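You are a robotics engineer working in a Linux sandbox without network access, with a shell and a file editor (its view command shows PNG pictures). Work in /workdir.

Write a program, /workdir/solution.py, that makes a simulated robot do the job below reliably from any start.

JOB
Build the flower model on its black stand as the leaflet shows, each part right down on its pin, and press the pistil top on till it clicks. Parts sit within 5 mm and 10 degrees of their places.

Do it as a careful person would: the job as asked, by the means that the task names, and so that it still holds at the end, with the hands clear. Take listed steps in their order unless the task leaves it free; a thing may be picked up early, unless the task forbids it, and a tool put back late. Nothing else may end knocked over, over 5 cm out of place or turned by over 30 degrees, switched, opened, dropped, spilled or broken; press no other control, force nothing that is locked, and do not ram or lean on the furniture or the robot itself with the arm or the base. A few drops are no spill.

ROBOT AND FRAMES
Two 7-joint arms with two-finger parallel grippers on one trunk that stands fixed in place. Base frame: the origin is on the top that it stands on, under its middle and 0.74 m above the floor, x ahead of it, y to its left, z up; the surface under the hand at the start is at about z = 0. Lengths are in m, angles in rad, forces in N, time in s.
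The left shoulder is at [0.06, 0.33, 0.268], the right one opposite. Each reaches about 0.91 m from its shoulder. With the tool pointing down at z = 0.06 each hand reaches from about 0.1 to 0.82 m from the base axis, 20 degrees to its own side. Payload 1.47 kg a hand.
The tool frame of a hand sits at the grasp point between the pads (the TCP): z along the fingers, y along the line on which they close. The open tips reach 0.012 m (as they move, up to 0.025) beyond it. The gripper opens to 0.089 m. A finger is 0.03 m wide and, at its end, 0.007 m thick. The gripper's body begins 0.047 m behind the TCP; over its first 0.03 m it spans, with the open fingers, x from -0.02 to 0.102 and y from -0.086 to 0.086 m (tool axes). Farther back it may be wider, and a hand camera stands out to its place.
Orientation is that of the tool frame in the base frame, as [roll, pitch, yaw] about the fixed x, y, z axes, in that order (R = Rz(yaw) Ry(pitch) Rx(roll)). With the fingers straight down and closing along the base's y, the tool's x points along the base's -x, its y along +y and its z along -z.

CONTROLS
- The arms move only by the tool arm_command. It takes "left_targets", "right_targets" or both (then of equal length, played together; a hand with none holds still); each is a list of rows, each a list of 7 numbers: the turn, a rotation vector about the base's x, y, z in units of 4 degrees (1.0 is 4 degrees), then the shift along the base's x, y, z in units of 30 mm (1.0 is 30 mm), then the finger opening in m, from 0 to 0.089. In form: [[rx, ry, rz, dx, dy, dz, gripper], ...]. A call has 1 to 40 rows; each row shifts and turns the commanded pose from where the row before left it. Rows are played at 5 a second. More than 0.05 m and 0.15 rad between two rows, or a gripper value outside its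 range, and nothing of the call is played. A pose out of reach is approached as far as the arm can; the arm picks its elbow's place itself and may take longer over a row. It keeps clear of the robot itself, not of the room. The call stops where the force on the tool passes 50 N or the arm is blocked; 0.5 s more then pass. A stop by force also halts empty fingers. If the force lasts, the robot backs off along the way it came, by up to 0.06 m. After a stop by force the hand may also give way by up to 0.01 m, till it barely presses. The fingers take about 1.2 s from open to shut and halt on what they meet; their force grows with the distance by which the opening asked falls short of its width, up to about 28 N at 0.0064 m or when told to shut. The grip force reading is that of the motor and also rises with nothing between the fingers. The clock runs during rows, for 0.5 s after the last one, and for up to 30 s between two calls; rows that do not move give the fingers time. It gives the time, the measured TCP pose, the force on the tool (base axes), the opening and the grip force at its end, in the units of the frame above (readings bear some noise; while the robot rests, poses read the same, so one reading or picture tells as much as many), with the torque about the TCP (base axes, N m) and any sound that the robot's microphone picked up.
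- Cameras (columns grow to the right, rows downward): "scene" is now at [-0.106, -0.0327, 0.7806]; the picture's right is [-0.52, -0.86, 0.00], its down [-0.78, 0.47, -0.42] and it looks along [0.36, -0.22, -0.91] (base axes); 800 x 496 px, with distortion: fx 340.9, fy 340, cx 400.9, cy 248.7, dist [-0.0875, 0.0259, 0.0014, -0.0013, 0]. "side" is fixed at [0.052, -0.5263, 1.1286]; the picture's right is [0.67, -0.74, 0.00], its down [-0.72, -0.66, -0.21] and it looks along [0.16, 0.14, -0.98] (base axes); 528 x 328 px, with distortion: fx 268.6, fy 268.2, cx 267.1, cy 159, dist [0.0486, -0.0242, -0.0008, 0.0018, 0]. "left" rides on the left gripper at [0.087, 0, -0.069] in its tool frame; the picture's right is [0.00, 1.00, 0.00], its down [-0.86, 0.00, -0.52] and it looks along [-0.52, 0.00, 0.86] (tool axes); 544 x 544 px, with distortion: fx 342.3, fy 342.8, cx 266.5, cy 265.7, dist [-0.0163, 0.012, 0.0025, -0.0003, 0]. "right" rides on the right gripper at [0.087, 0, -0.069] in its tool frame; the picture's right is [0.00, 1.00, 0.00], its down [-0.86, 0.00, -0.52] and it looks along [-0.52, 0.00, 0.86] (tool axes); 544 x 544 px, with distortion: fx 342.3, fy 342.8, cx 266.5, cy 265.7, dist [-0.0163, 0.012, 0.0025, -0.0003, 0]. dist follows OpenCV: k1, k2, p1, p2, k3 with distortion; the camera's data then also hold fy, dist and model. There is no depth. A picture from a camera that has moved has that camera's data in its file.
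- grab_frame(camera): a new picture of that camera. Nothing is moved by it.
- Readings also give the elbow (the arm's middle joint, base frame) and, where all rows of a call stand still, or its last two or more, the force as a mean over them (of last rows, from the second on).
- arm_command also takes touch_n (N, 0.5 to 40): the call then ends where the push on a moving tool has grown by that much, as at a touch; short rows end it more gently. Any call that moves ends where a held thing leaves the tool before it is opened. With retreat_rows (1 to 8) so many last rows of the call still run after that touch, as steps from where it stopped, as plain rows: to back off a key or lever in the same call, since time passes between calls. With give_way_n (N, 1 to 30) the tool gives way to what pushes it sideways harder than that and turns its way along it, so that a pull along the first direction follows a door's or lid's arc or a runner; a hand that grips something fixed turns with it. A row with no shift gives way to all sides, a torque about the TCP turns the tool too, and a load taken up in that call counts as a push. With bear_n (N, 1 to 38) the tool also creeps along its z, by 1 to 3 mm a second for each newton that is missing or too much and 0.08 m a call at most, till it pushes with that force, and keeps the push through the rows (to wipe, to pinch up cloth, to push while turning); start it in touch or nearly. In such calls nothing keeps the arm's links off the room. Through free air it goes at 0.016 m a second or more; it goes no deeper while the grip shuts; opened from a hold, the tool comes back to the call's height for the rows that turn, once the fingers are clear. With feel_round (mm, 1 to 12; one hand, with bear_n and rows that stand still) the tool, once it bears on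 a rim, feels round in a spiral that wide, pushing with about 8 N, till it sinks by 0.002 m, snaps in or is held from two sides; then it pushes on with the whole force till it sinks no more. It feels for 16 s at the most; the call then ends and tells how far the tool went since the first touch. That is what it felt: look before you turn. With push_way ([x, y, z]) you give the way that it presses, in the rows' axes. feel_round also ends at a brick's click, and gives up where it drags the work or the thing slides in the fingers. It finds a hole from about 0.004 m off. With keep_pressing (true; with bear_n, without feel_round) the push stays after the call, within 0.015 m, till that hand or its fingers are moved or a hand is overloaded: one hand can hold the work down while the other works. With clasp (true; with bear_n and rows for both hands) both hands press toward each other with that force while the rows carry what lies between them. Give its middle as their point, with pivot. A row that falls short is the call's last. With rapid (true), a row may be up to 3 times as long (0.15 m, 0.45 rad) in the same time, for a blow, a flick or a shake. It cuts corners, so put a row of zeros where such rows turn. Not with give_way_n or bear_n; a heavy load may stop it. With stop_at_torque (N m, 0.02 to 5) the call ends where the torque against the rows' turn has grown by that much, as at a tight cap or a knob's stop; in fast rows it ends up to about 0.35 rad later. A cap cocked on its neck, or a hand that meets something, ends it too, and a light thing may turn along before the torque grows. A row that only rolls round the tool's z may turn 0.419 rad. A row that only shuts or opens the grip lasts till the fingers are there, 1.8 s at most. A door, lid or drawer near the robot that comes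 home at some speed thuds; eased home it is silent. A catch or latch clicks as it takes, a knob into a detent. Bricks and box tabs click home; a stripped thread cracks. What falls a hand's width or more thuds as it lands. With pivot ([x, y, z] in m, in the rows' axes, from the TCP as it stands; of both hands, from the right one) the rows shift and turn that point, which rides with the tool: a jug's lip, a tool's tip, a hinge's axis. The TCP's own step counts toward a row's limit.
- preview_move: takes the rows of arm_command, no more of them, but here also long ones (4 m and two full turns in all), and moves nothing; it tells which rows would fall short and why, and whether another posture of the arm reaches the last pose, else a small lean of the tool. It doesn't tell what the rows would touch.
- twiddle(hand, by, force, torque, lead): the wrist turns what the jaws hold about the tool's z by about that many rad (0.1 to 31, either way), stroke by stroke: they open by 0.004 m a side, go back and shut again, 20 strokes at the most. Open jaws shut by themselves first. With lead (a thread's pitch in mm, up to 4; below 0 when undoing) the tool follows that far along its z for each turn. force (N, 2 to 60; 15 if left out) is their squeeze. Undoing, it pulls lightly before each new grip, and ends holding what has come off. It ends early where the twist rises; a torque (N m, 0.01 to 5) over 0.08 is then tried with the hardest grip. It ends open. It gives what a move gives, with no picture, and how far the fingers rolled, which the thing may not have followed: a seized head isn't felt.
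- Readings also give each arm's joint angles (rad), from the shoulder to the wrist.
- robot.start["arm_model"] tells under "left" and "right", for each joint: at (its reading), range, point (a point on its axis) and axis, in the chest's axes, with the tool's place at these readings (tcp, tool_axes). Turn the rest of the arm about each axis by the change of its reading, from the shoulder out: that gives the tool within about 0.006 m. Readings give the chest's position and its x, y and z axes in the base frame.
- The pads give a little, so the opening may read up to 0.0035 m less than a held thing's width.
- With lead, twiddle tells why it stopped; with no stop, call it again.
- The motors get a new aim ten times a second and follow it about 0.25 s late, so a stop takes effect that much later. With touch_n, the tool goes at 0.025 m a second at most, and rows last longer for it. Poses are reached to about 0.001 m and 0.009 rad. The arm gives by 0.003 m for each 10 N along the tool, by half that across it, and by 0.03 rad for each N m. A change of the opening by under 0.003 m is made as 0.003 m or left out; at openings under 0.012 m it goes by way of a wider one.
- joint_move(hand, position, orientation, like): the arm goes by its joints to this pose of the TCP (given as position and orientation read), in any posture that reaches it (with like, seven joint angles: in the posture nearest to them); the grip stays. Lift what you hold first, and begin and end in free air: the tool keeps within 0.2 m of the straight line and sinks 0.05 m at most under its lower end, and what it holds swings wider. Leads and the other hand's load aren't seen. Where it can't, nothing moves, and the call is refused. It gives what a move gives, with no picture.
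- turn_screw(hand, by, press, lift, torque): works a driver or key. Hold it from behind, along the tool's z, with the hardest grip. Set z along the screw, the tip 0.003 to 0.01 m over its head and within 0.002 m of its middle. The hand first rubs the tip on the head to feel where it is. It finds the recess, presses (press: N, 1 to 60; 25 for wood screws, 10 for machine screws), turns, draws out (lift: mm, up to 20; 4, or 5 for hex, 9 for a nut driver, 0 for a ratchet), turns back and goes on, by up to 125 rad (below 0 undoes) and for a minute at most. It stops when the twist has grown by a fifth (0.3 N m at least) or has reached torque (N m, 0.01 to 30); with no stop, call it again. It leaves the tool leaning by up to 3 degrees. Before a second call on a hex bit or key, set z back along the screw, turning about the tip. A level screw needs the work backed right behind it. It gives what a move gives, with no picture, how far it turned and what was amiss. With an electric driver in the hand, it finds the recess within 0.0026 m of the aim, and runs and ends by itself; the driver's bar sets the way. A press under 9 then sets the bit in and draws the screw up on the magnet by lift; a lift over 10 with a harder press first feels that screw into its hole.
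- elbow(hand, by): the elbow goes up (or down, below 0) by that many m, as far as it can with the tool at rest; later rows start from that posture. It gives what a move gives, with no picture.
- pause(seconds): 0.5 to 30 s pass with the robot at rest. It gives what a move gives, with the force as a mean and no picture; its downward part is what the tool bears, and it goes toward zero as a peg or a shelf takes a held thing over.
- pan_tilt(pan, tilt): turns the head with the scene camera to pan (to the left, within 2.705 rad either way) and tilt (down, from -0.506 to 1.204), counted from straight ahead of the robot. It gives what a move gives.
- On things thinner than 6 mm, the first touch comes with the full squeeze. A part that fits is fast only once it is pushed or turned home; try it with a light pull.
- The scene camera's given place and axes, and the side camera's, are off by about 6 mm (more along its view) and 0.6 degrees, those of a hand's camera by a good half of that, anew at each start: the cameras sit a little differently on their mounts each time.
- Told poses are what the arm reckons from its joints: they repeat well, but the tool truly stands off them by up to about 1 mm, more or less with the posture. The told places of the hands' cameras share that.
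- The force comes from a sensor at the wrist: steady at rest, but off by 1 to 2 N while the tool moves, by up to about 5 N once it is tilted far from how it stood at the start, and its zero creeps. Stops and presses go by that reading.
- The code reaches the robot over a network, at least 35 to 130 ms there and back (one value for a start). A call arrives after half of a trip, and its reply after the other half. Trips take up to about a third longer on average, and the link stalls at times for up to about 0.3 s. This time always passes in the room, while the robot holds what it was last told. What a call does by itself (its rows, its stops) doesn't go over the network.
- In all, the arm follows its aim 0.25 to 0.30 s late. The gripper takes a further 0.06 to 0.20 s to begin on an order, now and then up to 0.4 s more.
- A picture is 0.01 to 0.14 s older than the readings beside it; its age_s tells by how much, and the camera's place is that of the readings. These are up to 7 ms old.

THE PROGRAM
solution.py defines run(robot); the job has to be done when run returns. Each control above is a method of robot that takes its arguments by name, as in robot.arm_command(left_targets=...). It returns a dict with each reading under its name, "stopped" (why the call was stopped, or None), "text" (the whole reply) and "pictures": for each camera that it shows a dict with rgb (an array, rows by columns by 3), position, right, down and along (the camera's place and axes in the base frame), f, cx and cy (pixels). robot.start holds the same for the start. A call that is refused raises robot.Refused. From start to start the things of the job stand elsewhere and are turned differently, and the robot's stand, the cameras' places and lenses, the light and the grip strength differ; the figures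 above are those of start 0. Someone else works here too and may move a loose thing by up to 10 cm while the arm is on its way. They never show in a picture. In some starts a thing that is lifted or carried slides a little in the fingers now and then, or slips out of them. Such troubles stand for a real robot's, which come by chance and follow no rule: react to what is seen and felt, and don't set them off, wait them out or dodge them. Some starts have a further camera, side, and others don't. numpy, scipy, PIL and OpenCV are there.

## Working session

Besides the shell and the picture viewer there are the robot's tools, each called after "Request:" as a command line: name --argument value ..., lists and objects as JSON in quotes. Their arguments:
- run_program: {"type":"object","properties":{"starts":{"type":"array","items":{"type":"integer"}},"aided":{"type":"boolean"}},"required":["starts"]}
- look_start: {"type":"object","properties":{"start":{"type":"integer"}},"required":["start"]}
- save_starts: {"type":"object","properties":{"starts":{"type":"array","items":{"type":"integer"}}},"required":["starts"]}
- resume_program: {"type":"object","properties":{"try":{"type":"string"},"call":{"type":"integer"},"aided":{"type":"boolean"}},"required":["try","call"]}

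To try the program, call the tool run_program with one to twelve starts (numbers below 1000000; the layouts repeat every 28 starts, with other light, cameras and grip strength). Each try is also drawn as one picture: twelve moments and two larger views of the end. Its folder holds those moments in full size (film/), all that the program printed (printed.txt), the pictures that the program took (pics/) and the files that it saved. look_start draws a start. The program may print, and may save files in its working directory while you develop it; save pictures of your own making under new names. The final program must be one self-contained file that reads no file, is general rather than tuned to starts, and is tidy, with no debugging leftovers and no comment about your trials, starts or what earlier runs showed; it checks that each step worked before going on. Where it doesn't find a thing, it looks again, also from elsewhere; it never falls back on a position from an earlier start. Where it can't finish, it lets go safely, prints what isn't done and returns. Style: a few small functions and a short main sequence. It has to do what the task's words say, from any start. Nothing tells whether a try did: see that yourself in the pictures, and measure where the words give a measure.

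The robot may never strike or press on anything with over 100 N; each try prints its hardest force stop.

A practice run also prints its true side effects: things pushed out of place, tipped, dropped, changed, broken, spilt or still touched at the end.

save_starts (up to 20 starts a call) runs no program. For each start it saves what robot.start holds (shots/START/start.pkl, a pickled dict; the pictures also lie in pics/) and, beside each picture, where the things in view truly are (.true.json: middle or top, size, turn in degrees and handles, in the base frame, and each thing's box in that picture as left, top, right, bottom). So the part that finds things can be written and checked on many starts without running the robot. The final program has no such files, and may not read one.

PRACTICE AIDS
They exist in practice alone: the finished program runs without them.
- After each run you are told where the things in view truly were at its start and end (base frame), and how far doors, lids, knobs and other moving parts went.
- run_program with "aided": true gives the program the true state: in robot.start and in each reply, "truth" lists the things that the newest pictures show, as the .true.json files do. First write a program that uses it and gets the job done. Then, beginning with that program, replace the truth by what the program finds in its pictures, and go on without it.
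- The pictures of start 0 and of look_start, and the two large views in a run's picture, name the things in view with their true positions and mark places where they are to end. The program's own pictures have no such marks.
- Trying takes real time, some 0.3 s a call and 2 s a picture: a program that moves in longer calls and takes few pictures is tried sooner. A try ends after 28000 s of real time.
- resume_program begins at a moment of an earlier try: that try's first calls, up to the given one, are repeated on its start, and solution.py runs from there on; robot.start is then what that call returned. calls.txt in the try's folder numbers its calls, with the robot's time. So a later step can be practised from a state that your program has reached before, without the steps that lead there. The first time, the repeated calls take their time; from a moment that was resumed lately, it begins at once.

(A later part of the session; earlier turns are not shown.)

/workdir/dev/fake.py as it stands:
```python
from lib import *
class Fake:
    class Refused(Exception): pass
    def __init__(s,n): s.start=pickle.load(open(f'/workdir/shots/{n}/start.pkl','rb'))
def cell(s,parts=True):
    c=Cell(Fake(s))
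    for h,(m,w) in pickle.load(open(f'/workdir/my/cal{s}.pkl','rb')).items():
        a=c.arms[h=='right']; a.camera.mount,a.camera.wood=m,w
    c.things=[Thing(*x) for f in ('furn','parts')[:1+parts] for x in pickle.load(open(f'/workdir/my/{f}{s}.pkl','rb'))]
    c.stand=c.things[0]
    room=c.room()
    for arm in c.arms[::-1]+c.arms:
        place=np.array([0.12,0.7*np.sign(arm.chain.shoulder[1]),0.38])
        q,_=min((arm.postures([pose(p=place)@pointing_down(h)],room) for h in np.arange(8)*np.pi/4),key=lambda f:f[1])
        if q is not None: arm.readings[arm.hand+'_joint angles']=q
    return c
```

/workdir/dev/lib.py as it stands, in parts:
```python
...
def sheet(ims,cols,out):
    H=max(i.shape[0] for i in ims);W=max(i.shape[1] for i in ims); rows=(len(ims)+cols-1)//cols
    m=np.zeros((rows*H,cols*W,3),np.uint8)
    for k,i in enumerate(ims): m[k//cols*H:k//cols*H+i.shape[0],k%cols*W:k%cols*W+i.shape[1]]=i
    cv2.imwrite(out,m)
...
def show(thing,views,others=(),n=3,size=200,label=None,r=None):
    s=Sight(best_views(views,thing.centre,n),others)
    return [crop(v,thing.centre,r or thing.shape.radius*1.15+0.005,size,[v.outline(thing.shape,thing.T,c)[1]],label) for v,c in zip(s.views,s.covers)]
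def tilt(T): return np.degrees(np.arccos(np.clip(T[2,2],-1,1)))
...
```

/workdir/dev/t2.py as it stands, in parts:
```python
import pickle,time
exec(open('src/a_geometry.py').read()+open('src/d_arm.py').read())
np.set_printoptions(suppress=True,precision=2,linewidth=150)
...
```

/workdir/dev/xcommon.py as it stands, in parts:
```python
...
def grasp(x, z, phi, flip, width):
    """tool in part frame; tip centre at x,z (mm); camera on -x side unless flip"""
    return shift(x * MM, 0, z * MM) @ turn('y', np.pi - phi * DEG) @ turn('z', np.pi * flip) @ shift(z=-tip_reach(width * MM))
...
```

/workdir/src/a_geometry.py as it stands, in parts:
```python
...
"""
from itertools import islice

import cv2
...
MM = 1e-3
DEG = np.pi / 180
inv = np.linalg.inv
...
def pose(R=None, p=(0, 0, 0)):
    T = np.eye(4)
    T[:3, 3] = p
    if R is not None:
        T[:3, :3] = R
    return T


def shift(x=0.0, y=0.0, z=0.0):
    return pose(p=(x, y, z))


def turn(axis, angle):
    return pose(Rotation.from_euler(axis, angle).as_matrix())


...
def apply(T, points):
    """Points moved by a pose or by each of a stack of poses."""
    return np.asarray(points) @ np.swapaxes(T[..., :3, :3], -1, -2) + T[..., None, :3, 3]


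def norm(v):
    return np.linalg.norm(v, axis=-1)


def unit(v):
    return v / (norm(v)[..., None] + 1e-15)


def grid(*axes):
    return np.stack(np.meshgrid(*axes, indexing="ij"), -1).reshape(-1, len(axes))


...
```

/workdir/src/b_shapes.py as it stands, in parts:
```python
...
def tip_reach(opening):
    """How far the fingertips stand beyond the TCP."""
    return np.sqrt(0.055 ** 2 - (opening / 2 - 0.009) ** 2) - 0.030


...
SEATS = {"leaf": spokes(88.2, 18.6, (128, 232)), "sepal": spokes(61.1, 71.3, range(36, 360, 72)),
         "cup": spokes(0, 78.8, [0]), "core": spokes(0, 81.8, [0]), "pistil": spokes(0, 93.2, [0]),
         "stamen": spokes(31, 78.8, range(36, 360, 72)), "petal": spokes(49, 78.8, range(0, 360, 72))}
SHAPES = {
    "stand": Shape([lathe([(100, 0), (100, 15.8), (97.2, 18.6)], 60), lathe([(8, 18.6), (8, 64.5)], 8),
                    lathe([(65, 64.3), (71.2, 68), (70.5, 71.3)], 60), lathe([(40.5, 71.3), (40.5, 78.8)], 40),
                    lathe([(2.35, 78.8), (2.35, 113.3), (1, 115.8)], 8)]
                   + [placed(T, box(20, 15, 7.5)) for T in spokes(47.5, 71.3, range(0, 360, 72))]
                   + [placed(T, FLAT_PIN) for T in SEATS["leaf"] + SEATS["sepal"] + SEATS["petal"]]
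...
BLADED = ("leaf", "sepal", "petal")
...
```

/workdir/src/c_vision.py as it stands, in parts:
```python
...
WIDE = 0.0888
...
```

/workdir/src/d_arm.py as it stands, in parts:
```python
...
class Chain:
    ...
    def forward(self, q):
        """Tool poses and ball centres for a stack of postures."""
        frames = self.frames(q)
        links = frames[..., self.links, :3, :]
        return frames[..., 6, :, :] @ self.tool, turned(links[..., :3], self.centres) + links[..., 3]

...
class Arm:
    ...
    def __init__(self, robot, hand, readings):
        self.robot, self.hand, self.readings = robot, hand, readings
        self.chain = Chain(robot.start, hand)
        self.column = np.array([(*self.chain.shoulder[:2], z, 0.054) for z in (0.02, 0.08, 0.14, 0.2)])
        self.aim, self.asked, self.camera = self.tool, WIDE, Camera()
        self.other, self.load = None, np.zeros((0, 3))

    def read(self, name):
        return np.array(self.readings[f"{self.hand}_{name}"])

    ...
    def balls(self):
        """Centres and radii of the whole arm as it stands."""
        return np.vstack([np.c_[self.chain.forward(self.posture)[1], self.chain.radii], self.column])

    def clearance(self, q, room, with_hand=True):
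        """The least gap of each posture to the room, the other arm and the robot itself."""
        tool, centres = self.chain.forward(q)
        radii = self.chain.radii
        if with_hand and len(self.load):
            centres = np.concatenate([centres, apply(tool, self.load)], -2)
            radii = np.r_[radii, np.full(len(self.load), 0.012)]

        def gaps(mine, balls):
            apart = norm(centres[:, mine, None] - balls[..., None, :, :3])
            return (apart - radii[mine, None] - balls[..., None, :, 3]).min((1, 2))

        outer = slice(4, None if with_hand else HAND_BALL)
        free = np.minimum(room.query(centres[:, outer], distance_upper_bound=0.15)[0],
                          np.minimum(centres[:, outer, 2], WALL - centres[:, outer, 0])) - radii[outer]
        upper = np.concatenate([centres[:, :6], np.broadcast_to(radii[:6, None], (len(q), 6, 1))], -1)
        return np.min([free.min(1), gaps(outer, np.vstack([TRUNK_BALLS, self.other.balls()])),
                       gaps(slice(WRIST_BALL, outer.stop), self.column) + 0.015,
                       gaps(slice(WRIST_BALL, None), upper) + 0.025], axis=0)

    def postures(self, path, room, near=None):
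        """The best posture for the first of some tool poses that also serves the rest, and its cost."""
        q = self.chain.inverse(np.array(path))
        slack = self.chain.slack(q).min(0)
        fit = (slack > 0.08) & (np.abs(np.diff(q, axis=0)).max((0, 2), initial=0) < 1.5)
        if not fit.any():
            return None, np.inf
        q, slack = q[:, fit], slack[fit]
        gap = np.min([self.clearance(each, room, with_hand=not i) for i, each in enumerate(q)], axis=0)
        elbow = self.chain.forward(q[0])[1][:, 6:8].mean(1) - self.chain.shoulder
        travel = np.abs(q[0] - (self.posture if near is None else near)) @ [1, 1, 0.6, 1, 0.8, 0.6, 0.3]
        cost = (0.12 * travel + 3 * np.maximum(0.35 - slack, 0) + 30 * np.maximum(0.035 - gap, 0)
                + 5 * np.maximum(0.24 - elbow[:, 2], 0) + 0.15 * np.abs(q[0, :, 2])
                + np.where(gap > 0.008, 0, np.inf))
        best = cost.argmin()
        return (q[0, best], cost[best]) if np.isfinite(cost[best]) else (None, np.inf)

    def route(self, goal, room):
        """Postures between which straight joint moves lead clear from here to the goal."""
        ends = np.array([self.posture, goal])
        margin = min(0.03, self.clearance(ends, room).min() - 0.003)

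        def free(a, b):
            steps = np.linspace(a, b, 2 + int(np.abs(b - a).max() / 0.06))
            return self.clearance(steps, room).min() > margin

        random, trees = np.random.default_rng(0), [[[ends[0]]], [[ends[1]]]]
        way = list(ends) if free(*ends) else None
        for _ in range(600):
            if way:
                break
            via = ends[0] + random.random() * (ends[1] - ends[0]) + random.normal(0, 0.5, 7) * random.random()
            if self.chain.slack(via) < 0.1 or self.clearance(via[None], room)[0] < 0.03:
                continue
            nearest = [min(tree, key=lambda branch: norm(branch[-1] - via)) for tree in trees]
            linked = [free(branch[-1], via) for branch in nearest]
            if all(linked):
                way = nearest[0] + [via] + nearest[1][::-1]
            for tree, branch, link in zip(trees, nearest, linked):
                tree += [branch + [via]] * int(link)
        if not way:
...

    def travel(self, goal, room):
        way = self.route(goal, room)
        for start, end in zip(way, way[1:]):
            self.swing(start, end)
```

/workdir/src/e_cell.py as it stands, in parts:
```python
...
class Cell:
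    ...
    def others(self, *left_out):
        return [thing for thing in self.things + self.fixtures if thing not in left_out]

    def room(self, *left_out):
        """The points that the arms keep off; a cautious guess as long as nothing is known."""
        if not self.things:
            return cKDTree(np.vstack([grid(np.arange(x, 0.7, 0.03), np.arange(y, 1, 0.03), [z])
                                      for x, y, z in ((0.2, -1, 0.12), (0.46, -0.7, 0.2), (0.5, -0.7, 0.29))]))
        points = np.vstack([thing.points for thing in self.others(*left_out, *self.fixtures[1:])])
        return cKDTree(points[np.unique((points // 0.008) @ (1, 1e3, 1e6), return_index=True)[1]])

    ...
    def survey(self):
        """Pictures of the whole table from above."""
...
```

```bash
cd /workdir
python - <<'E'
p='src/a_geometry.py'; s=open(p).read()
s=s.replace('from itertools import islice\n','from functools import cache, cached_property\nfrom heapq import heapify, heappop, heappush\nfrom itertools import count, islice, product\n')
open(p,'w').write(s)
E
cat > src/f_grasp.py <<'E'


# ---------------------------------------------------------------- grasps

ALONG, ACROSS = turn("z", np.pi / 2), pose()
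PINCHES = {  # a point between the pads (mm), the turn of the closing line from the part's y, a cost
    "leaf": [((45, 0, 36), ACROSS, 0), ((0, 0, 18), ACROSS, 0.2), ((0, 0, 10), ALONG, 0.8)],
    "sepal": [((0, 0, 18), ACROSS, 0), ((26, 0, 31), ACROSS, 0.3), ((28, 0, 17.5), ALONG, 0.8), ((0, 0, 10), ALONG, 0.8)],
    "petal": [((57, 0, 42), turn("z", yaw * DEG), abs(yaw) / 80) for yaw in (0, -18, 18, -32, 32)]
    + [((0, 0, 20), ACROSS, 0.4)],
    "cup": [((0, 0, 14), ACROSS, 0)], "core": [((0, 0, 21), ACROSS, 0), ((0, 0, 12), ACROSS, 0)],
    "pistil": [((0, 0, 66), ACROSS, 0)], "stamen": [((0, 0, 57), ACROSS, 0), ((0, 0, 9), ACROSS, 1)]}
LEAST_GAP = 0.001


def hand_boxes(opening):
    """Boxes (low corner, high corner) that cover the hand's half at y > 0."""
    y, z = opening / 2 / MM, tip_reach(opening) / MM
    return MM * np.array([
        (-15.2, y, z - 41, 15.2, y + 7, z), (-9, y + 7, z - 45, 9, y + 14.5, z - 6),
        (-17, y + 1, z - 60, 17, y + 31, z - 37), (-11, 0, -90, 11, 60 + 0.63 * y, z - 55),
        (-27, 0, -100, 34, 57, -43), (-44, 0, -290, 44, 55, -100), (-60, 0, -128, 0, 21, -82),
        (70, 0, -105, 119, 20, -56), (30, 0, -140, 95, 20, -82)], np.float32)


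def hand_gap(boxes, tool, points):
    """The least distance from the hand to some points."""
    local = (points - tool[:3, 3].astype(np.float32)) @ tool[:3, :3].astype(np.float32)
    local[:, 1] = np.abs(local[:, 1])
    local = local[(local[:, 2] < boxes[0, 5] + 0.008) & (local[:, 1] < 0.1) & (np.abs(local[:, 0] - 0.03) < 0.1)]
    outside = np.maximum(np.maximum(boxes[:, :3, None] - local.T, local.T - boxes[:, 3:, None]), 0)
    return np.sqrt(np.square(outside).sum(1).min(initial=0.008 ** 2))


def hand_height(boxes, tool):
    up = np.tile([tool[2, 0], -abs(tool[2, 1]), tool[2, 2]], 2)
    return tool[2, 3] + (boxes * up).reshape(-1, 2, 3).min(1).sum(1).min()


def coming_in(opening):
    """The boxes that the open hand sweeps on its way in or out."""
    return hand_boxes(opening) - np.float32([0, 0, 0.06, 0, 0, 0])


def gap_cost(gap):
    return np.inf if gap < LEAST_GAP else 2.5 * max(0, 1 - gap / 0.005) ** 2


class Grasp:
    """The tool's pose in a part's frame, with the width held and the opening to come and go with."""

    def __init__(self, T, width, opening, cost=0.0):
        self.T, self.width, self.opening, self.cost = T, width, opening, cost


def close_on(kind, tips, play):
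    """The grasp that fingertips at a pose in a part's frame close to, or None if it is unsound."""
    points = SHAPES[kind].points.astype(np.float32)
    x, y, z = apply(inv(tips), points).T
    inside = np.minimum(np.minimum(0.015 - np.abs(x), 0.036 + z), -z)
    between = inside > -0.0012
    if not between.any():
        return None
    low, high = y[between].min(), y[between].max()
    sides = [between & (np.abs(y - end) < 0.0005) for end in (low, high)]
    margin, width = min(inside[side].max() for side in sides), high - low
    skew = norm(np.c_[x, z][sides[0], None] - np.c_[x, z][sides[1]]).min() / width
    if margin < 0.0028 or skew > 0.25 or width + play > WIDE + 0.001:
        return None
    T, opening = tips @ shift(0, (low + high) / 2, -tip_reach(width)), min(width + play, WIDE)
    cost = gap_cost(hand_gap(coming_in(opening), T, points)) / 2 + 1.5 * max(0, 1 - margin / 0.011) ** 2
    if np.isinf(cost) or hand_gap(hand_boxes(width)[1:], T, points) < LEAST_GAP:
        return None
    return Grasp(T, width, opening, cost)


@cache
def grasp_options(kind):
    """Fingertip poses around a part's pinches, their costs, and a function that closes on one of them."""
    tips, costs, plays = [], [], []
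    for (point, line, cost), lean, flip in product(PINCHES[kind], range(-96, 97, 12), (0, np.pi)):
        base = pose(p=np.array(point) * MM) @ line @ turn("y", np.pi + lean * DEG) @ turn("z", flip)
        unseen = 0.25 * base[0, 0] * (kind in BLADED)
        for aside, depth, play in product(range(-12, 13, 3), (4, 6.5, 9, 12), (0.01, 0.0055)):
            tips.append(base @ shift(aside * MM, 0, depth * MM))
            costs.append(cost + unseen + abs(aside) / 60 + (12 - depth) / 40)
            plays.append(play)
    return np.array(tips), np.array(costs), cache(lambda i: close_on(kind, tips[i], plays[i]))


# ---------------------------------------------------------------- planning

RESTS = {  # roll and pitch in which a part lies steady on the table, and a cost
    "leaf": [(0, 18, 0), (46, 15, 2.5), (-46, 15, 2.5)], "sepal": [(0, 16, 0)], "petal": [(0, 32, 0)]}
BACK, LIFT = 0.05, 0.045


def cheapest(entries, *stages):
    """Best-first search: each stage turns an item into further items at further costs."""
    order = count()
    heap = [(cost, next(order), 0, item) for cost, item in entries if np.isfinite(cost)]
    heapify(heap)
    while heap:
        cost, _, stage, item = heappop(heap)
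        if stage == len(stages):
            return cost, item
        for more, further in stages[stage](*item):
            if np.isfinite(more):
                heappush(heap, (cost + more, next(order), stage + 1, further))
    return np.inf, None


def lean_cost(tools):
    lean = np.arccos(np.clip(-tools[..., 2, 2], -1, 1))
    return np.where(lean < 66 * DEG, (lean / (45 * DEG)) ** 2, np.inf)


def alike(kind, T):
    """The poses that a part's symmetry makes the same; for a lying one, starting with its y level."""
    if kind in BLADED:
        return [T]
    level = np.arctan2(T[2, 1], T[2, 0]) if abs(T[2, 2]) < 0.9 else 0
    poses = [T @ turn("z", level + yaw * DEG) for yaw in range(0, 360, 15)]
    if kind == "core":
        poses += [each @ shift(z=2 * SHAPES[kind].centre[2]) @ turn("y", np.pi) for each in poses]
    return poses


class Site:
    """Poses of a part at which a hand may take it or let it go, with what is around them."""

    def __init__(self, cell, part, poses, costs=0.0):
        self.cell, self.part, self.poses = cell, part, np.array(poses).reshape(-1, 4, 4)
        self.costs, self.room = costs + np.zeros(len(self.poses)), cell.room(part)
        self.fine = np.vstack([thing.points for thing in cell.others(part)])
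        self.around = cache(self.around)

    def around(self, x, y):
        near = (norm(self.fine[:, :2] - (x, y)) < self.part.shape.radius + 0.06) & (self.fine[:, 2] > 0.003)
        coarse = self.room.data[norm(self.room.data[:, :2] - (x, y)) < 0.33]
        return np.vstack([self.fine[near], coarse]).astype(np.float32)

    def hand_cost(self, k, grasp, opening):
        """The cost of the tightest spot as the hand comes in open and goes up shut, or the reverse."""
        tool, shut = self.poses[k] @ grasp.T, hand_boxes(grasp.width)
        gap = min(hand_height(shut, tool), hand_height(hand_boxes(opening), tool))
        points = self.around(*apply(self.poses[k], [self.part.shape.centre])[0, :2].round(2))
        for boxes, lift in [(coming_in(opening), 0)] + [(shut, lift) for lift in (0, 0.015, 0.03, LIFT)]:
            if gap >= LEAST_GAP:
                gap = min(gap, hand_gap(boxes, shift(z=lift) @ tool, points))
        return gap_cost(gap)

    def access(self, k, grasp, arm, laden):
        """The cost of reaching a pose from free air, the posture there, and the ways out empty and laden."""
        tool = self.poses[k] @ grasp.T
        load = apply(inv(grasp.T), self.part.shape.samples[:40])
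        away = unit((tool[:3, 3] - min([arm.chain.shoulder, np.zeros(3)], key=lambda p: norm((p - tool[:3, 3])[:2]))) * (1, 1, 0))
        for extra, out in enumerate([(0, 0, 0.065), 0.06 * away + (0, 0, 0.05), 0.09 * away + (0, 0, 0.015)]):
            empty, lifted = tool @ shift(z=-BACK), shift(z=LIFT) @ tool
            ways = [[pose(p=out) @ empty, empty], [pose(p=out) @ lifted, lifted]][::-1 if laden else 1]
            posture, cost = arm.postures(ways[0] + [tool] + ways[1][::-1], self.room, load if laden else None)
            if posture is not None:
                return cost + 0.5 * extra, posture, pose(p=out)
        return np.inf, None, None


def seat_site(cell, part, seat):
    """A seat; the core may be let go above it, as it slides down its pin."""
    heights = (0, 0.004, 0.008) if part.kind == "core" else (0,)
    poses = alike(part.kind, cell.stand.T @ seat)[:24]
    return Site(cell, part, [shift(z=z) @ T for z in heights for T in poses], np.repeat(heights, len(poses)) * 100)


def table_site(cell, part):
    """Free spots of the table, easy to reach, where a part can be laid down to be taken anew."""
    spots = grid(np.arange(0.12, 0.58, 0.02), np.arange(-0.75, 0.5, 0.02))
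    taken = cKDTree(np.vstack([thing.points[:, :2] for thing in cell.others(part)]))
    free, bases = taken.query(spots)[0] - part.shape.radius, [thing.T[:2, 3] for thing in cell.fixtures]
    costs = (2 * norm(spots - cell.stand.T[:2, 3]) + 25 * np.maximum(0.06 - free, 0) + np.where(free > 0.015, 0, np.inf)
             + 10 * np.maximum(0.26 - norm(spots[:, None] - bases).min(1), 0))
    poses, totals = [], []
    while len(poses) < 150 and np.isfinite(costs.min()):
        spot, cost = spots[costs.argmin()], costs.min()
        costs[norm(spots - spot) < 0.15] = np.inf
        for (roll, pitch, more), yaw, drop in product(RESTS.get(part.kind, [(0, 0, 0)]), range(0, 360, 45), (0, 0.004)):
            R = turn("z", yaw * DEG) @ turn("y", pitch * DEG) @ turn("x", roll * DEG)
            centre, lowest = apply(R, [part.shape.centre])[0], apply(R, part.shape.vertices)[:, 2].min()
            poses.append(shift(*(spot - centre[:2]), drop - lowest) @ R)
            totals.append(cost + more + 400 * drop)
    return Site(cell, part, poses, np.array(totals))


def plan_transfer(source, target):
    """The best arm, grasp, pose at the source and access to it for a part to get to the target."""
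    tips, costs, closed = grasp_options(source.part.kind)
    leans = [site.costs + lean_cost(site.poses[:, 2:3, :] .repeat(3, 1)[None] @ tips[:, None]) for site in (source, target)]
    least = leans[1].min(1, initial=np.inf)
    totals = leans[0] + (costs + least)[:, None]

    def sound(i, k):
        return [(closed(i).cost - 0.4, (i, k))] if closed(i) else []

    def takes(i, k):
        return [(source.hand_cost(k, closed(i), closed(i).opening) - 0.3, (i, k))]

    def ends(i, k):
        return [(leans[1][i, m] - least[i], (i, k, m)) for m in range(len(target.poses))]

    def sets(i, k, m):
        return [(setting(i, m) - 0.3, (i, k, m, arm)) for arm in source.cell.arms]

    def comes(i, k, m, arm):
        return [(reaching(source, i, k, arm)[0] - 1, (i, k, m, arm))]

    def goes(i, k, m, arm):
        return [(reaching(target, i, m, arm)[0] - 1, (arm, closed(i), source.poses[k], *reaching(source, i, k, arm)[1:], target.poses[m]))]

    setting = cache(lambda i, m: target.hand_cost(m, closed(i), closed(i).width + 0.0055))
    reaching = cache(lambda site, i, k, arm: site.access(k, closed(i), arm, site is target))
    return cheapest([(totals[i, k], (i, k)) for i, k in np.argwhere(np.isfinite(totals))],
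                    sound, takes, ends, sets, comes, goes)
E
python - <<'E'
p='/workdir/src/d_arm.py'; s=open(p).read()
s=s.replace('''        self.other, self.load = None, np.zeros((0, 3))
''','''        self.other, self.rest, self.bulk = None, None, self.balls()
''')
s=s.replace('''    def clearance(self, q, room, with_hand=True):''','''    def clearance(self, q, room, load=None, with_hand=True):''')
s=s.replace('''        if with_hand and len(self.load):
            centres = np.concatenate([centres, apply(tool, self.load)], -2)
            radii = np.r_[radii, np.full(len(self.load), 0.012)]''','''        if with_hand and load is not None:
            centres = np.concatenate([centres, apply(tool, load)], -2)
            radii = np.r_[radii, np.full(len(load), 0.012)]''')
s=s.replace('self.other.balls()','self.other.bulk')
s=s.replace('def postures(self, path, room, near=None):','def postures(self, path, room, load=None):')
s=s.replace('self.clearance(each, room, with_hand=not i)','self.clearance(each, room, load, not i)')
s=s.replace('(self.posture if near is None else near)','self.posture')
s=s.replace('def route(self, goal, room):','def route(self, goal, room, load):').replace('self.clearance(ends, room)','self.clearance(ends, room, load)').replace('self.clearance(steps, room)','self.clearance(steps, room, load)').replace('self.clearance(via[None], room)','self.clearance(via[None], room, load)')
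s=s.replace('''    def travel(self, goal, room):
        way = self.route(goal, room)''','''    def travel(self, goal, room, load=None):
        way = self.route(goal, room, load)''')
open(p,'w').write(s)
p='/workdir/dev/fake.py'; s=open(p).read()
s=s.replace("arm.readings[arm.hand+'_joint angles']=q","arm.readings[arm.hand+'_joint angles']=q; arm.bulk=arm.balls()")
open(p,'w').write(s)
E
cat > dev/t13.py <<'E'
from fake import *
def desc(part,plan):
    arm,g,T,q,out,To=plan
    tip=g.T@shift(z=tip_reach(g.width))
    return f"{arm.hand[0]} w{g.width/MM:.0f}+{(g.opening-g.width)/MM:.0f} tip{np.round(tip[:3,3]/MM).astype(int).tolist()} lean {180-tilt(T@g.T):.0f}/{180-tilt(To@g.T):.0f} j5 {q[4]:.1f}"
for s in map(int,sys.argv[1:]):
    c=cell(s); print('layout',s,flush=True); t0=time.time()
    for kind,seats in SEATS.items():
        left=[t for t in c.things if t.kind==kind]
        for seat in seats:
            for step in range(4):
                t=time.time(); plan=None
                for part in left:
                    cost,plan=plan_transfer(Site(c,part,alike(kind,part.T)),seat_site(c,part,seat))
                    if plan: break
                if plan:
                    if cost>1.5 or time.time()-t>4 or len(sys.argv)==2: print(' ',kind,c.things.index(part),f'{cost:.1f}',desc(part,plan),f'{time.time()-t:.1f}s',flush=True)
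                    part.T=c.stand.T@seat; left.remove(part); break
                for part in left:
                    cost,plan=plan_transfer(Site(c,part,alike(kind,part.T)),table_site(c,part))
                    if plan: break
                if not plan: print('  FAIL',kind,[c.things.index(p) for p in left],f'{time.time()-t:.1f}s'); left[0].T=c.stand.T@seat; left.pop(0); break
                print('  DOWN',kind,c.things.index(part),f'{cost:.1f}',desc(part,plan),plan[-1][:3,3].round(3),round(tilt(plan[-1])),f'{time.time()-t:.1f}s',flush=True); part.T=plan[-1]
    print('  time',round(time.time()-t0))
E
cd dev && timeout 550 python t13.py 12
```

```text
layout 12
  leaf 15 -2.0 l w45+5 tip[45, 0, 24] lean 1/0 j5 -0.0 0.2s
  DOWN leaf 20 2.4 r w12+5 tip[-4, 0, 12] lean 43/6 j5 -2.6 [ 0.52 -0.15  0.  ] 18 3.2s
  leaf 20 0.4 r w45+10 tip[43, 0, 23] lean 18/36 j5 -0.2 19.9s
  sepal 16 -1.5 r w12+10 tip[-9, 0, 11] lean 8/0 j5 -0.0 0.3s
  sepal 17 -1.7 l w25+10 tip[12, 0, 6] lean 1/0 j5 -0.0 0.2s
  sepal 19 -1.5 l w25+10 tip[28, 0, 19] lean 5/12 j5 0.1 0.3s
  sepal 21 -1.3 r w25+10 tip[12, 0, 9] lean 16/0 j5 0.4 0.2s
  DOWN sepal 22 0.9 l w12+10 tip[-6, 0, 6] lean 20/20 j5 1.0 [ 0.53 -0.15  0.  ] 16 7.3s
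  sepal 22 -0.9 r w12+10 tip[-3, 0, 5] lean 4/12 j5 -0.2 0.2s
  cup 23 -0.1 l w33+10 tip[-3, 0, 5] lean 0/0 j5 -0.1 9.7s
  core 24 -1.4 l w20+10 tip[0, 0, 12] lean 0/0 j5 -0.1 3.0s
  FAIL pistil [18] 1.4s
  stamen 10 -1.0 l w15+10 tip[0, 0, 45] lean 1/0 j5 -0.2 0.4s
  stamen 11 -1.4 l w15+10 tip[0, 0, 45] lean 1/0 j5 -0.1 0.4s
  stamen 12 -1.2 l w15+10 tip[0, 0, 45] lean 1/0 j5 -0.1 0.3s
  stamen 13 -1.6 l w15+10 tip[0, 0, 45] lean 1/0 j5 0.0 0.4s
  stamen 14 -1.4 l w15+10 tip[0, 0, 45] lean 1/0 j5 -0.1 0.4s
  petal 5 -0.5 l w78+10 tip[49, 5, 30] lean 3/0 j5 -0.3 1.7s
  petal 7 -0.8 l w78+10 tip[49, 5, 30] lean 3/0 j5 0.0 12.7s
  petal 8 -1.9 l w79+10 tip[57, 0, 30] lean 3/0 j5 -2.7 3.1s
  petal 9 -2.1 l w79+10 tip[57, 0, 30] lean 3/0 j5 -0.6 3.1s
  DOWN petal 6 0.8 r w13+10 tip[0, 0, 5] lean 2/4 j5 -0.5 [ 0.27 -0.47  0.01] 32 5.2s
  petal 6 -0.8 r w79+10 tip[48, 0, 38] lean 32/0 j5 0.2 0.3s
  time 74
```

```bash
cd /workdir && python - <<'E'
p='/workdir/src/f_grasp.py'; s=open(p).read()
a=s.index('PINCHES = {'); b=s.index('LEAST_GAP')
s=s[:a]+'''PINCHES = {  # a point between the pads, the width there (mm), the closing line's turn from the part's y, a cost
    "leaf": [((45, 0, 36), 45, ACROSS, 0), ((0, 0, 18), 12.3, ACROSS, 0.2), ((0, 0, 10), 15.4, ALONG, 0.8)],
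    "sepal": [((0, 0, 18), 12.3, ACROSS, 0), ((26, 0, 31), 25, ACROSS, 0.3), ((28, 0, 17.5), 72, ALONG, 0.8),
              ((0, 0, 10), 15.5, ALONG, 0.8)],
    "petal": [((57, 0, 42), 78.5, turn("z", yaw * DEG), abs(yaw) / 80) for yaw in (0, -18, 18, -32, 32)]
    + [((0, 0, 20), 12.5, ACROSS, 0.4)],
    "cup": [((0, 0, 14), 33, ACROSS, 0)], "core": [((0, 0, 21), 19.8, ACROSS, 0), ((0, 0, 12), 19.8, ACROSS, 0)],
    "pistil": [((0, 0, 66), 19, ACROSS, 0)], "stamen": [((0, 0, 57), 14.8, ACROSS, 0), ((0, 0, 9), 11.8, ACROSS, 1)]}
'''+s[b:]
s=s.replace('def close_on(kind, tips, play):','def close_on(kind, tips, expected, play):')
s=s.replace('if margin < 0.0028 or skew > 0.25 or width + play > WIDE + 0.001:','if margin < 0.0028 or skew > 0.25 or abs(width - expected) > 0.0015:')
s=s.replace('tips, costs, plays = [], [], []','tips, costs, openings = [], [], []').replace('for (point, line, cost), lean','for (point, width, line, cost), lean').replace('plays.append(play)','openings.append((width * MM, play))').replace('tips[i], plays[i])','tips[i], *openings[i])')
open(p,'w').write(s)
E
cat > dev/t14.py <<'E'
from fake import *
from collections import Counter
s,n=int(sys.argv[1]),int(sys.argv[2]); c=cell(s); part=c.things[n]; kind=part.kind
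src=Site(c,part,alike(kind,part.T)); tips,costs,closed=grasp_options(kind)
L=lean_cost(src.poses[None]@tips[:,None]); C=Counter(); ok=[]
for i,k in np.argwhere(np.isfinite(L)):
    g=closed(i)
    if not g: C['unsound']+=1; continue
    h=src.hand_cost(k,g,g.opening)
    if np.isinf(h): C['hand']+=1; continue
    ok.append((round(180-tilt(g.T)),round(180-tilt(src.poses[k]@g.T)),round(g.width/MM),round(h,2),round(g.cost,2),i,k))
print(C,len(ok),'low',part.points[:,2].min()); ok.sort()
seen=Counter()
for o in ok:
    seen[o[0]]+=1
    if seen[o[0]]<=4 and len(seen)<6: print(o[:5],((closed(o[5]).T@shift(z=tip_reach(o[2]*MM)))[:3,3]/MM).round(),[round(src.access(o[6],closed(o[5]),a,False)[0],1) for a in c.arms])
E
cd dev; python t14.py 12 18; python t14.py 1 22
```

```text
Counter({'hand': 12456}) 216 low -0.0010713493365688588
(72, 26, 19, np.float64(0.21), np.float64(0.67)) [ 0.  0. 53.] [inf, np.float64(2.8)]
(72, 26, 19, np.float64(0.21), np.float64(0.67)) [ 0. -0. 53.] [inf, np.float64(3.2)]
(72, 26, 19, np.float64(0.21), np.float64(0.68)) [-0.  0. 53.] [inf, np.float64(3.2)]
(72, 26, 19, np.float64(0.21), np.float64(0.68)) [-0.  0. 53.] [inf, np.float64(2.8)]
(84, 14, 19, np.float64(0.12), np.float64(0.61)) [ 3.  0. 54.] [np.float64(1.5), np.float64(1.9)]
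(84, 14, 19, np.float64(0.12), np.float64(0.61)) [ 3. -0. 54.] [np.float64(1.3), np.float64(2.0)]
(84, 14, 19, np.float64(0.12), np.float64(0.65)) [-3.  0. 54.] [np.float64(1.3), np.float64(2.0)]
(84, 14, 19, np.float64(0.12), np.float64(0.65)) [-3.  0. 54.] [np.float64(1.5), np.float64(1.9)]
(96, 2, 19, np.float64(0.03), np.float64(0.52)) [ 5.  0. 54.] [inf, np.float64(1.9)]
(96, 2, 19, np.float64(0.03), np.float64(0.52)) [ 5. -0. 54.] [inf, np.float64(2.0)]
(96, 2, 19, np.float64(0.03), np.float64(0.52)) [-5.  0. 54.] [inf, np.float64(2.0)]
(96, 2, 19, np.float64(0.03), np.float64(0.52)) [-5.  0. 54.] [inf, np.float64(1.9)]
Counter({'hand': 12672}) 0 low 0.010977329093616584
```

```bash
cd /workdir && cat > dev/t15.py <<'E'
from fake import *
ims=[]
for s in range(14):
    views,cams=survey(s); c=cell(s); p=[t for t in c.things if t.kind=='pistil'][0]
    ims+=show(p,views,c.others(p),1,300,str(s),0.09)
    print(s,p.T[:3,3].round(3),apply(p.T,[(0,0,0.066)])[0].round(3))
sheet(ims,5,'/workdir/my/m.png')
E
cd dev; python t15.py
```

```text
0 [ 0.18 -0.53  0.01] [ 0.21 -0.47  0.01]
1 [ 0.26 -0.53  0.03] [ 0.3  -0.48  0.02]
2 [ 0.14 -0.59  0.02] [ 0.15 -0.53  0.01]
3 [ 0.23 -0.73  0.03] [ 0.28 -0.77  0.02]
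4 [ 0.21 -0.35  0.03] [ 0.27 -0.37  0.02]
5 [ 0.16 -0.34  0.01] [ 0.18 -0.28  0.01]
6 [ 0.2  -0.73  0.03] [ 0.21 -0.79  0.02]
7 [ 0.18 -0.49  0.02] [ 0.2  -0.43  0.01]
8 [ 0.21 -0.42  0.01] [ 0.21 -0.42  0.08]
9 [ 0.2  -0.43  0.02] [ 0.15 -0.48  0.01]
10 [ 0.15 -0.31  0.02] [ 0.18 -0.25  0.02]
11 [ 0.26 -0.57  0.01] [ 0.26 -0.57  0.08]
12 [ 0.18 -0.26  0.02] [ 0.13 -0.21  0.01]
13 [ 0.17 -0.17  0.03] [ 0.1  -0.17  0.01]
```

View /workdir/my/m.png

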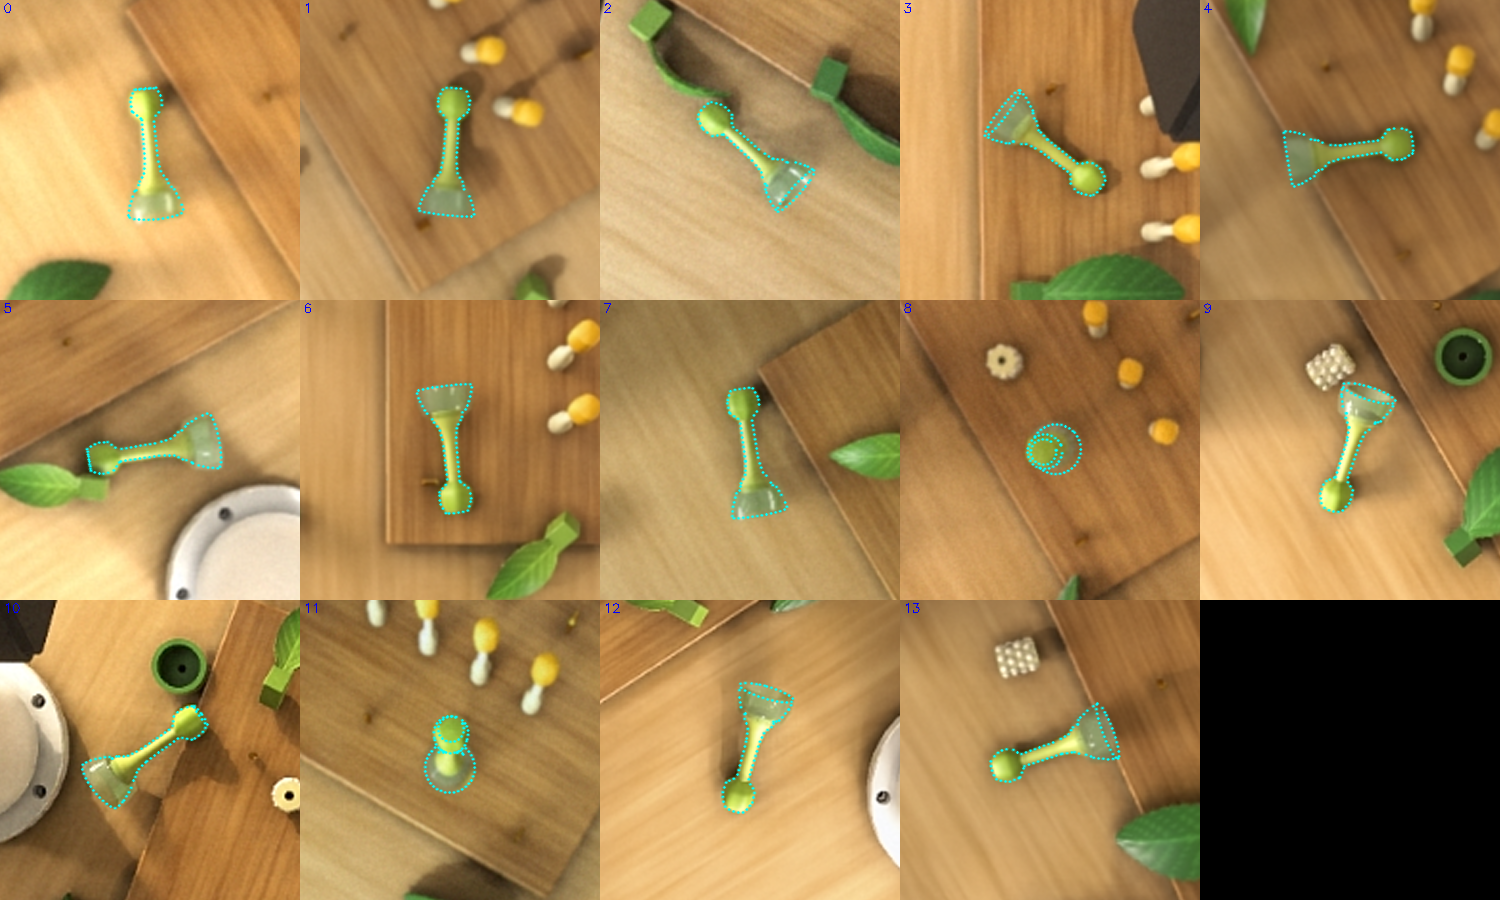

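```bash
cd /workdir && python - <<'E'
p='/workdir/src/f_grasp.py'; s=open(p).read()
s=s.replace('''"pistil": [((0, 0, 66), 19, ACROSS, 0)], "stamen"''','''"pistil": [((0, 0, 66), 19, ACROSS, 0), ((0, 0, 1), 33, ACROSS, 1)],
    "stamen"''')
s=s.replace('np.where(lean < 66 * DEG, (lean / (45 * DEG)) ** 2, np.inf)','np.where(lean < 100 * DEG, 3.4 * (1 - np.cos(lean)), np.inf)')
s=s.replace('''"sepal": [(0, 16, 0)], "petal": [(0, 32, 0)]}''','''"sepal": [(0, 16, 0)], "petal": [(0, 32, 0)],
    "pistil": [(0, 0, 0), (0, 96, 0.5)], "core": [(0, 0, 0), (0, 90, 3)], "cup": [(0, 0, 0)], "stamen": [(0, 92, 0)]}''')
s=s.replace('RESTS.get(part.kind, [(0, 0, 0)])','RESTS[part.kind]')
s=s.replace('return cost + 0.5 * extra, posture','return 0.6 * cost + 0.3 * extra, posture')
s=s.replace('''    leans = [site.costs + lean_cost(site.poses[:, 2:3, :] .repeat(3, 1)[None] @ tips[:, None]) for site in (source, target)]
''','''    leans = [site.lean_costs(tips) for site in (source, target)]
''')
a=s.index('def lean_cost(tools)'); b=s.index('def alike')
s=s[:a]+s[b:]
s=s.replace('''    def hand_cost(self''','''    def lean_costs(self, tips):
        """The cost of each hand pose at each of the part's poses, as far as the table's plane tells."""
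        up = np.einsum("kj,ijl->ikl", self.poses[:, 2], tips)
        lowest = up[..., 3] - 0.015 * np.abs(up[..., 0]) - 0.012 * np.abs(up[..., 1])
        return np.where((up[..., 2] < 0.2) & (lowest > 0) & (np.abs(up[..., 1]) < 0.85), self.costs + 3.4 * (1 + up[..., 2]), np.inf)

    def hand_cost(self''')
s=s.replace('''        gap = min(hand_height(shut, tool), hand_height(hand_boxes(opening), tool))
''','''        gap = min(hand_height(shut, tool), hand_height(hand_boxes(opening), tool))
''')
s=s.replace('def hand_boxes(opening):','@cache\ndef hand_boxes(opening):')
open(p,'w').write(s)
p='/workdir/src/d_arm.py'; s=open(p).read()
a=s.index('        fit = (slack > 0.08)'); b=s.index('    def route(')
s=s[:a]+'''        fit = (slack > 0.08) & (np.abs(np.diff(q, axis=0)).max((0, 2), initial=0) < 1.5)
        q, slack = q[:, fit], slack[fit]
        elbow = self.chain.forward(q[0])[1][:, 6:8, 2].mean(1) - self.chain.shoulder[2]
        travel = np.abs(q[0] - self.posture) @ [1, 1, 0.6, 1, 0.8, 0.6, 0.3]
        costs = (0.12 * travel + 3 * np.maximum(0.35 - slack, 0) + 5 * np.maximum(0.24 - elbow, 0)
                 + 0.15 * np.abs(q[0, :, 2]))
        best = None, np.inf
        for some in np.split(costs.argsort(), [8, 32]):
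            if len(some) and costs[some[0]] < best[1] - 0.2:
                gap = np.min([self.clearance(each[some], room, load, not i) for i, each in enumerate(q)], axis=0)
                totals = np.where(gap > 0.008, costs[some] + 30 * np.maximum(0.035 - gap, 0), np.inf)
                if totals.min() < best[1]:
                    best = q[0, some[totals.argmin()]], totals.min()
        return best

'''+s[b:]
open(p,'w').write(s)
E
cd dev && (timeout 570 python t13.py 0 1 2 3 4 5 6 > ../my/p0.txt 2>&1 & timeout 570 python t13.py 7 8 9 10 11 12 13 > ../my/p1.txt 2>&1; wait; cat ../my/p0.txt ../my/p1.txt)
```

```text
layout 0
  FAIL leaf [18] 6.1s
  sepal 22 -1.3 r w12+10 tip[-3, 0, 5] lean 14/12 j5 0.2 6.6s
  FAIL sepal [20] 6.3s
  cup 23 -0.1 r w33+10 tip[-1, 0, 10] lean 12/12 j5 -2.8 20.2s
  core 24 1.7 r w20+10 tip[3, 0, 18] lean 26/48 j5 2.5 9.6s
  pistil 21 2.0 r w19+6 tip[3, 0, 54] lean 36/60 j5 2.3 0.8s
  time 57
layout 1
  DOWN leaf 18 3.5 r w12+5 tip[-13, 0, 17] lean 54/30 j5 2.5 [ 0.34 -0.69  0.  ] 18 4.1s
  FAIL leaf [15] 0.7s
  FAIL sepal [21] 1.4s
  cup 23 -0.3 r w33+10 tip[-1, 0, 10] lean 12/12 j5 -2.8 15.1s
  DOWN pistil 22 0.9 r w33+10 tip[12, 0, 2] lean 2/0 j5 0.0 [0.52 0.15 0.02] 96 63.3s
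  DOWN pistil 22 -0.1 l w33+10 tip[12, 0, 2] lean 0/0 j5 -0.2 [0.52 0.15 0.02] 96 102.8s
  DOWN pistil 22 -0.1 l w33+10 tip[12, 0, 2] lean 0/0 j5 -0.2 [0.52 0.15 0.02] 96 105.2s
  DOWN pistil 22 -0.1 l w33+10 tip[12, 0, 2] lean 0/0 j5 -0.2 [0.52 0.15 0.02] 96 106.1s
  FAIL petal [9] 42.5s
  time 450
layout 2
  DOWN leaf 22 5.2 r w15+10 tip[0, 3, -2] lean 17/20 j5 0.6 [ 0.52 -0.61  0.01] 48 1.2s
  DOWN leaf 22 1.9 r w12+5 tip[-1, 0, 11] lean 50/30 j5 0.3 [ 0.53 -0.62  0.  ] 18 7.5s
  leaf 22 -0.7 r w45+10 tip[52, 0, 26] lean 18/36 j5 0.2 12.7s
  sepal 18 -1.3 r w12+10 tip[-3, 0, 5] lean 5/12 j5 -0.0 5.7s
  sepal 19 -1.2 r w12+10 tip[-3, 0, 5] lean 5/12 j5 0.1 4.7s
layout 7
  cup 23 -0.2 r w33+10 tip[-1, 0, 10] lean 12/12 j5 3.0 17.8s
  core 24 -1.8 r w20+10 tip[-6, 0, 12] lean 0/0 j5 -0.0 5.6s
  DOWN pistil 22 0.2 r w33+10 tip[12, 0, 2] lean 1/0 j5 2.7 [ 0.52 -0.57  0.02] 96 71.2s
  DOWN pistil 22 -0.2 r w33+10 tip[12, 0, 2] lean 0/0 j5 0.1 [ 0.52 -0.57  0.02] 96 98.4s
  DOWN pistil 22 -0.2 r w33+10 tip[12, 0, 2] lean 0/0 j5 0.1 [ 0.52 -0.57  0.02] 96 103.5s
  DOWN pistil 22 -0.2 r w33+10 tip[12, 0, 2] lean 0/0 j5 0.1 [ 0.52 -0.57  0.02] 96 101.5s
  time 407
layout 8
  DOWN leaf 19 5.3 r w15+10 tip[0, -3, -2] lean 4/20 j5 0.1 [ 0.1  -0.64  0.01] 48 2.9s
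  DOWN leaf 19 1.1 r w12+6 tip[-1, 0, 9] lean 46/18 j5 -2.4 [ 0.1  -0.63  0.  ] 18 3.9s
  FAIL leaf [20] 1.4s
  cup 23 -0.2 r w33+10 tip[-2, 0, 10] lean 24/24 j5 2.6 12.4s
  petal 9 -2.3 l w79+10 tip[57, 0, 30] lean 3/0 j5 -2.7 7.8s
  DOWN petal 8 -0.4 l w13+10 tip[0, 0, 5] lean 2/4 j5 -2.8 [0.45 0.29 0.01] 32 4.5s
  DOWN petal 8 -0.7 l w79+10 tip[61, 0, 37] lean 4/4 j5 -0.6 [0.45 0.29 0.01] 32 10.5s
  DOWN petal 8 -0.7 l w79+10 tip[61, 0, 37] lean 4/4 j5 -0.6 [0.45 0.29 0.01] 32 9.8s
  DOWN petal 8 -0.7 l w79+10 tip[61, 0, 37] lean 4/4 j5 -0.6 [0.45 0.29 0.01] 32 9.6s
  time 73
layout 9
  FAIL leaf [16, 20] 2.8s
  FAIL leaf [20] 1.1s
  FAIL sepal [19] 0.8s
  cup 23 -0.9 r w33+10 tip[3, 0, 5] lean 0/0 j5 -2.7 23.1s
  DOWN core 24 5.1 r w20+6 tip[5, 0, 33] lean 6/6 j5 -2.9 [ 0.55 -0.38  0.01] 90 4.6s
```

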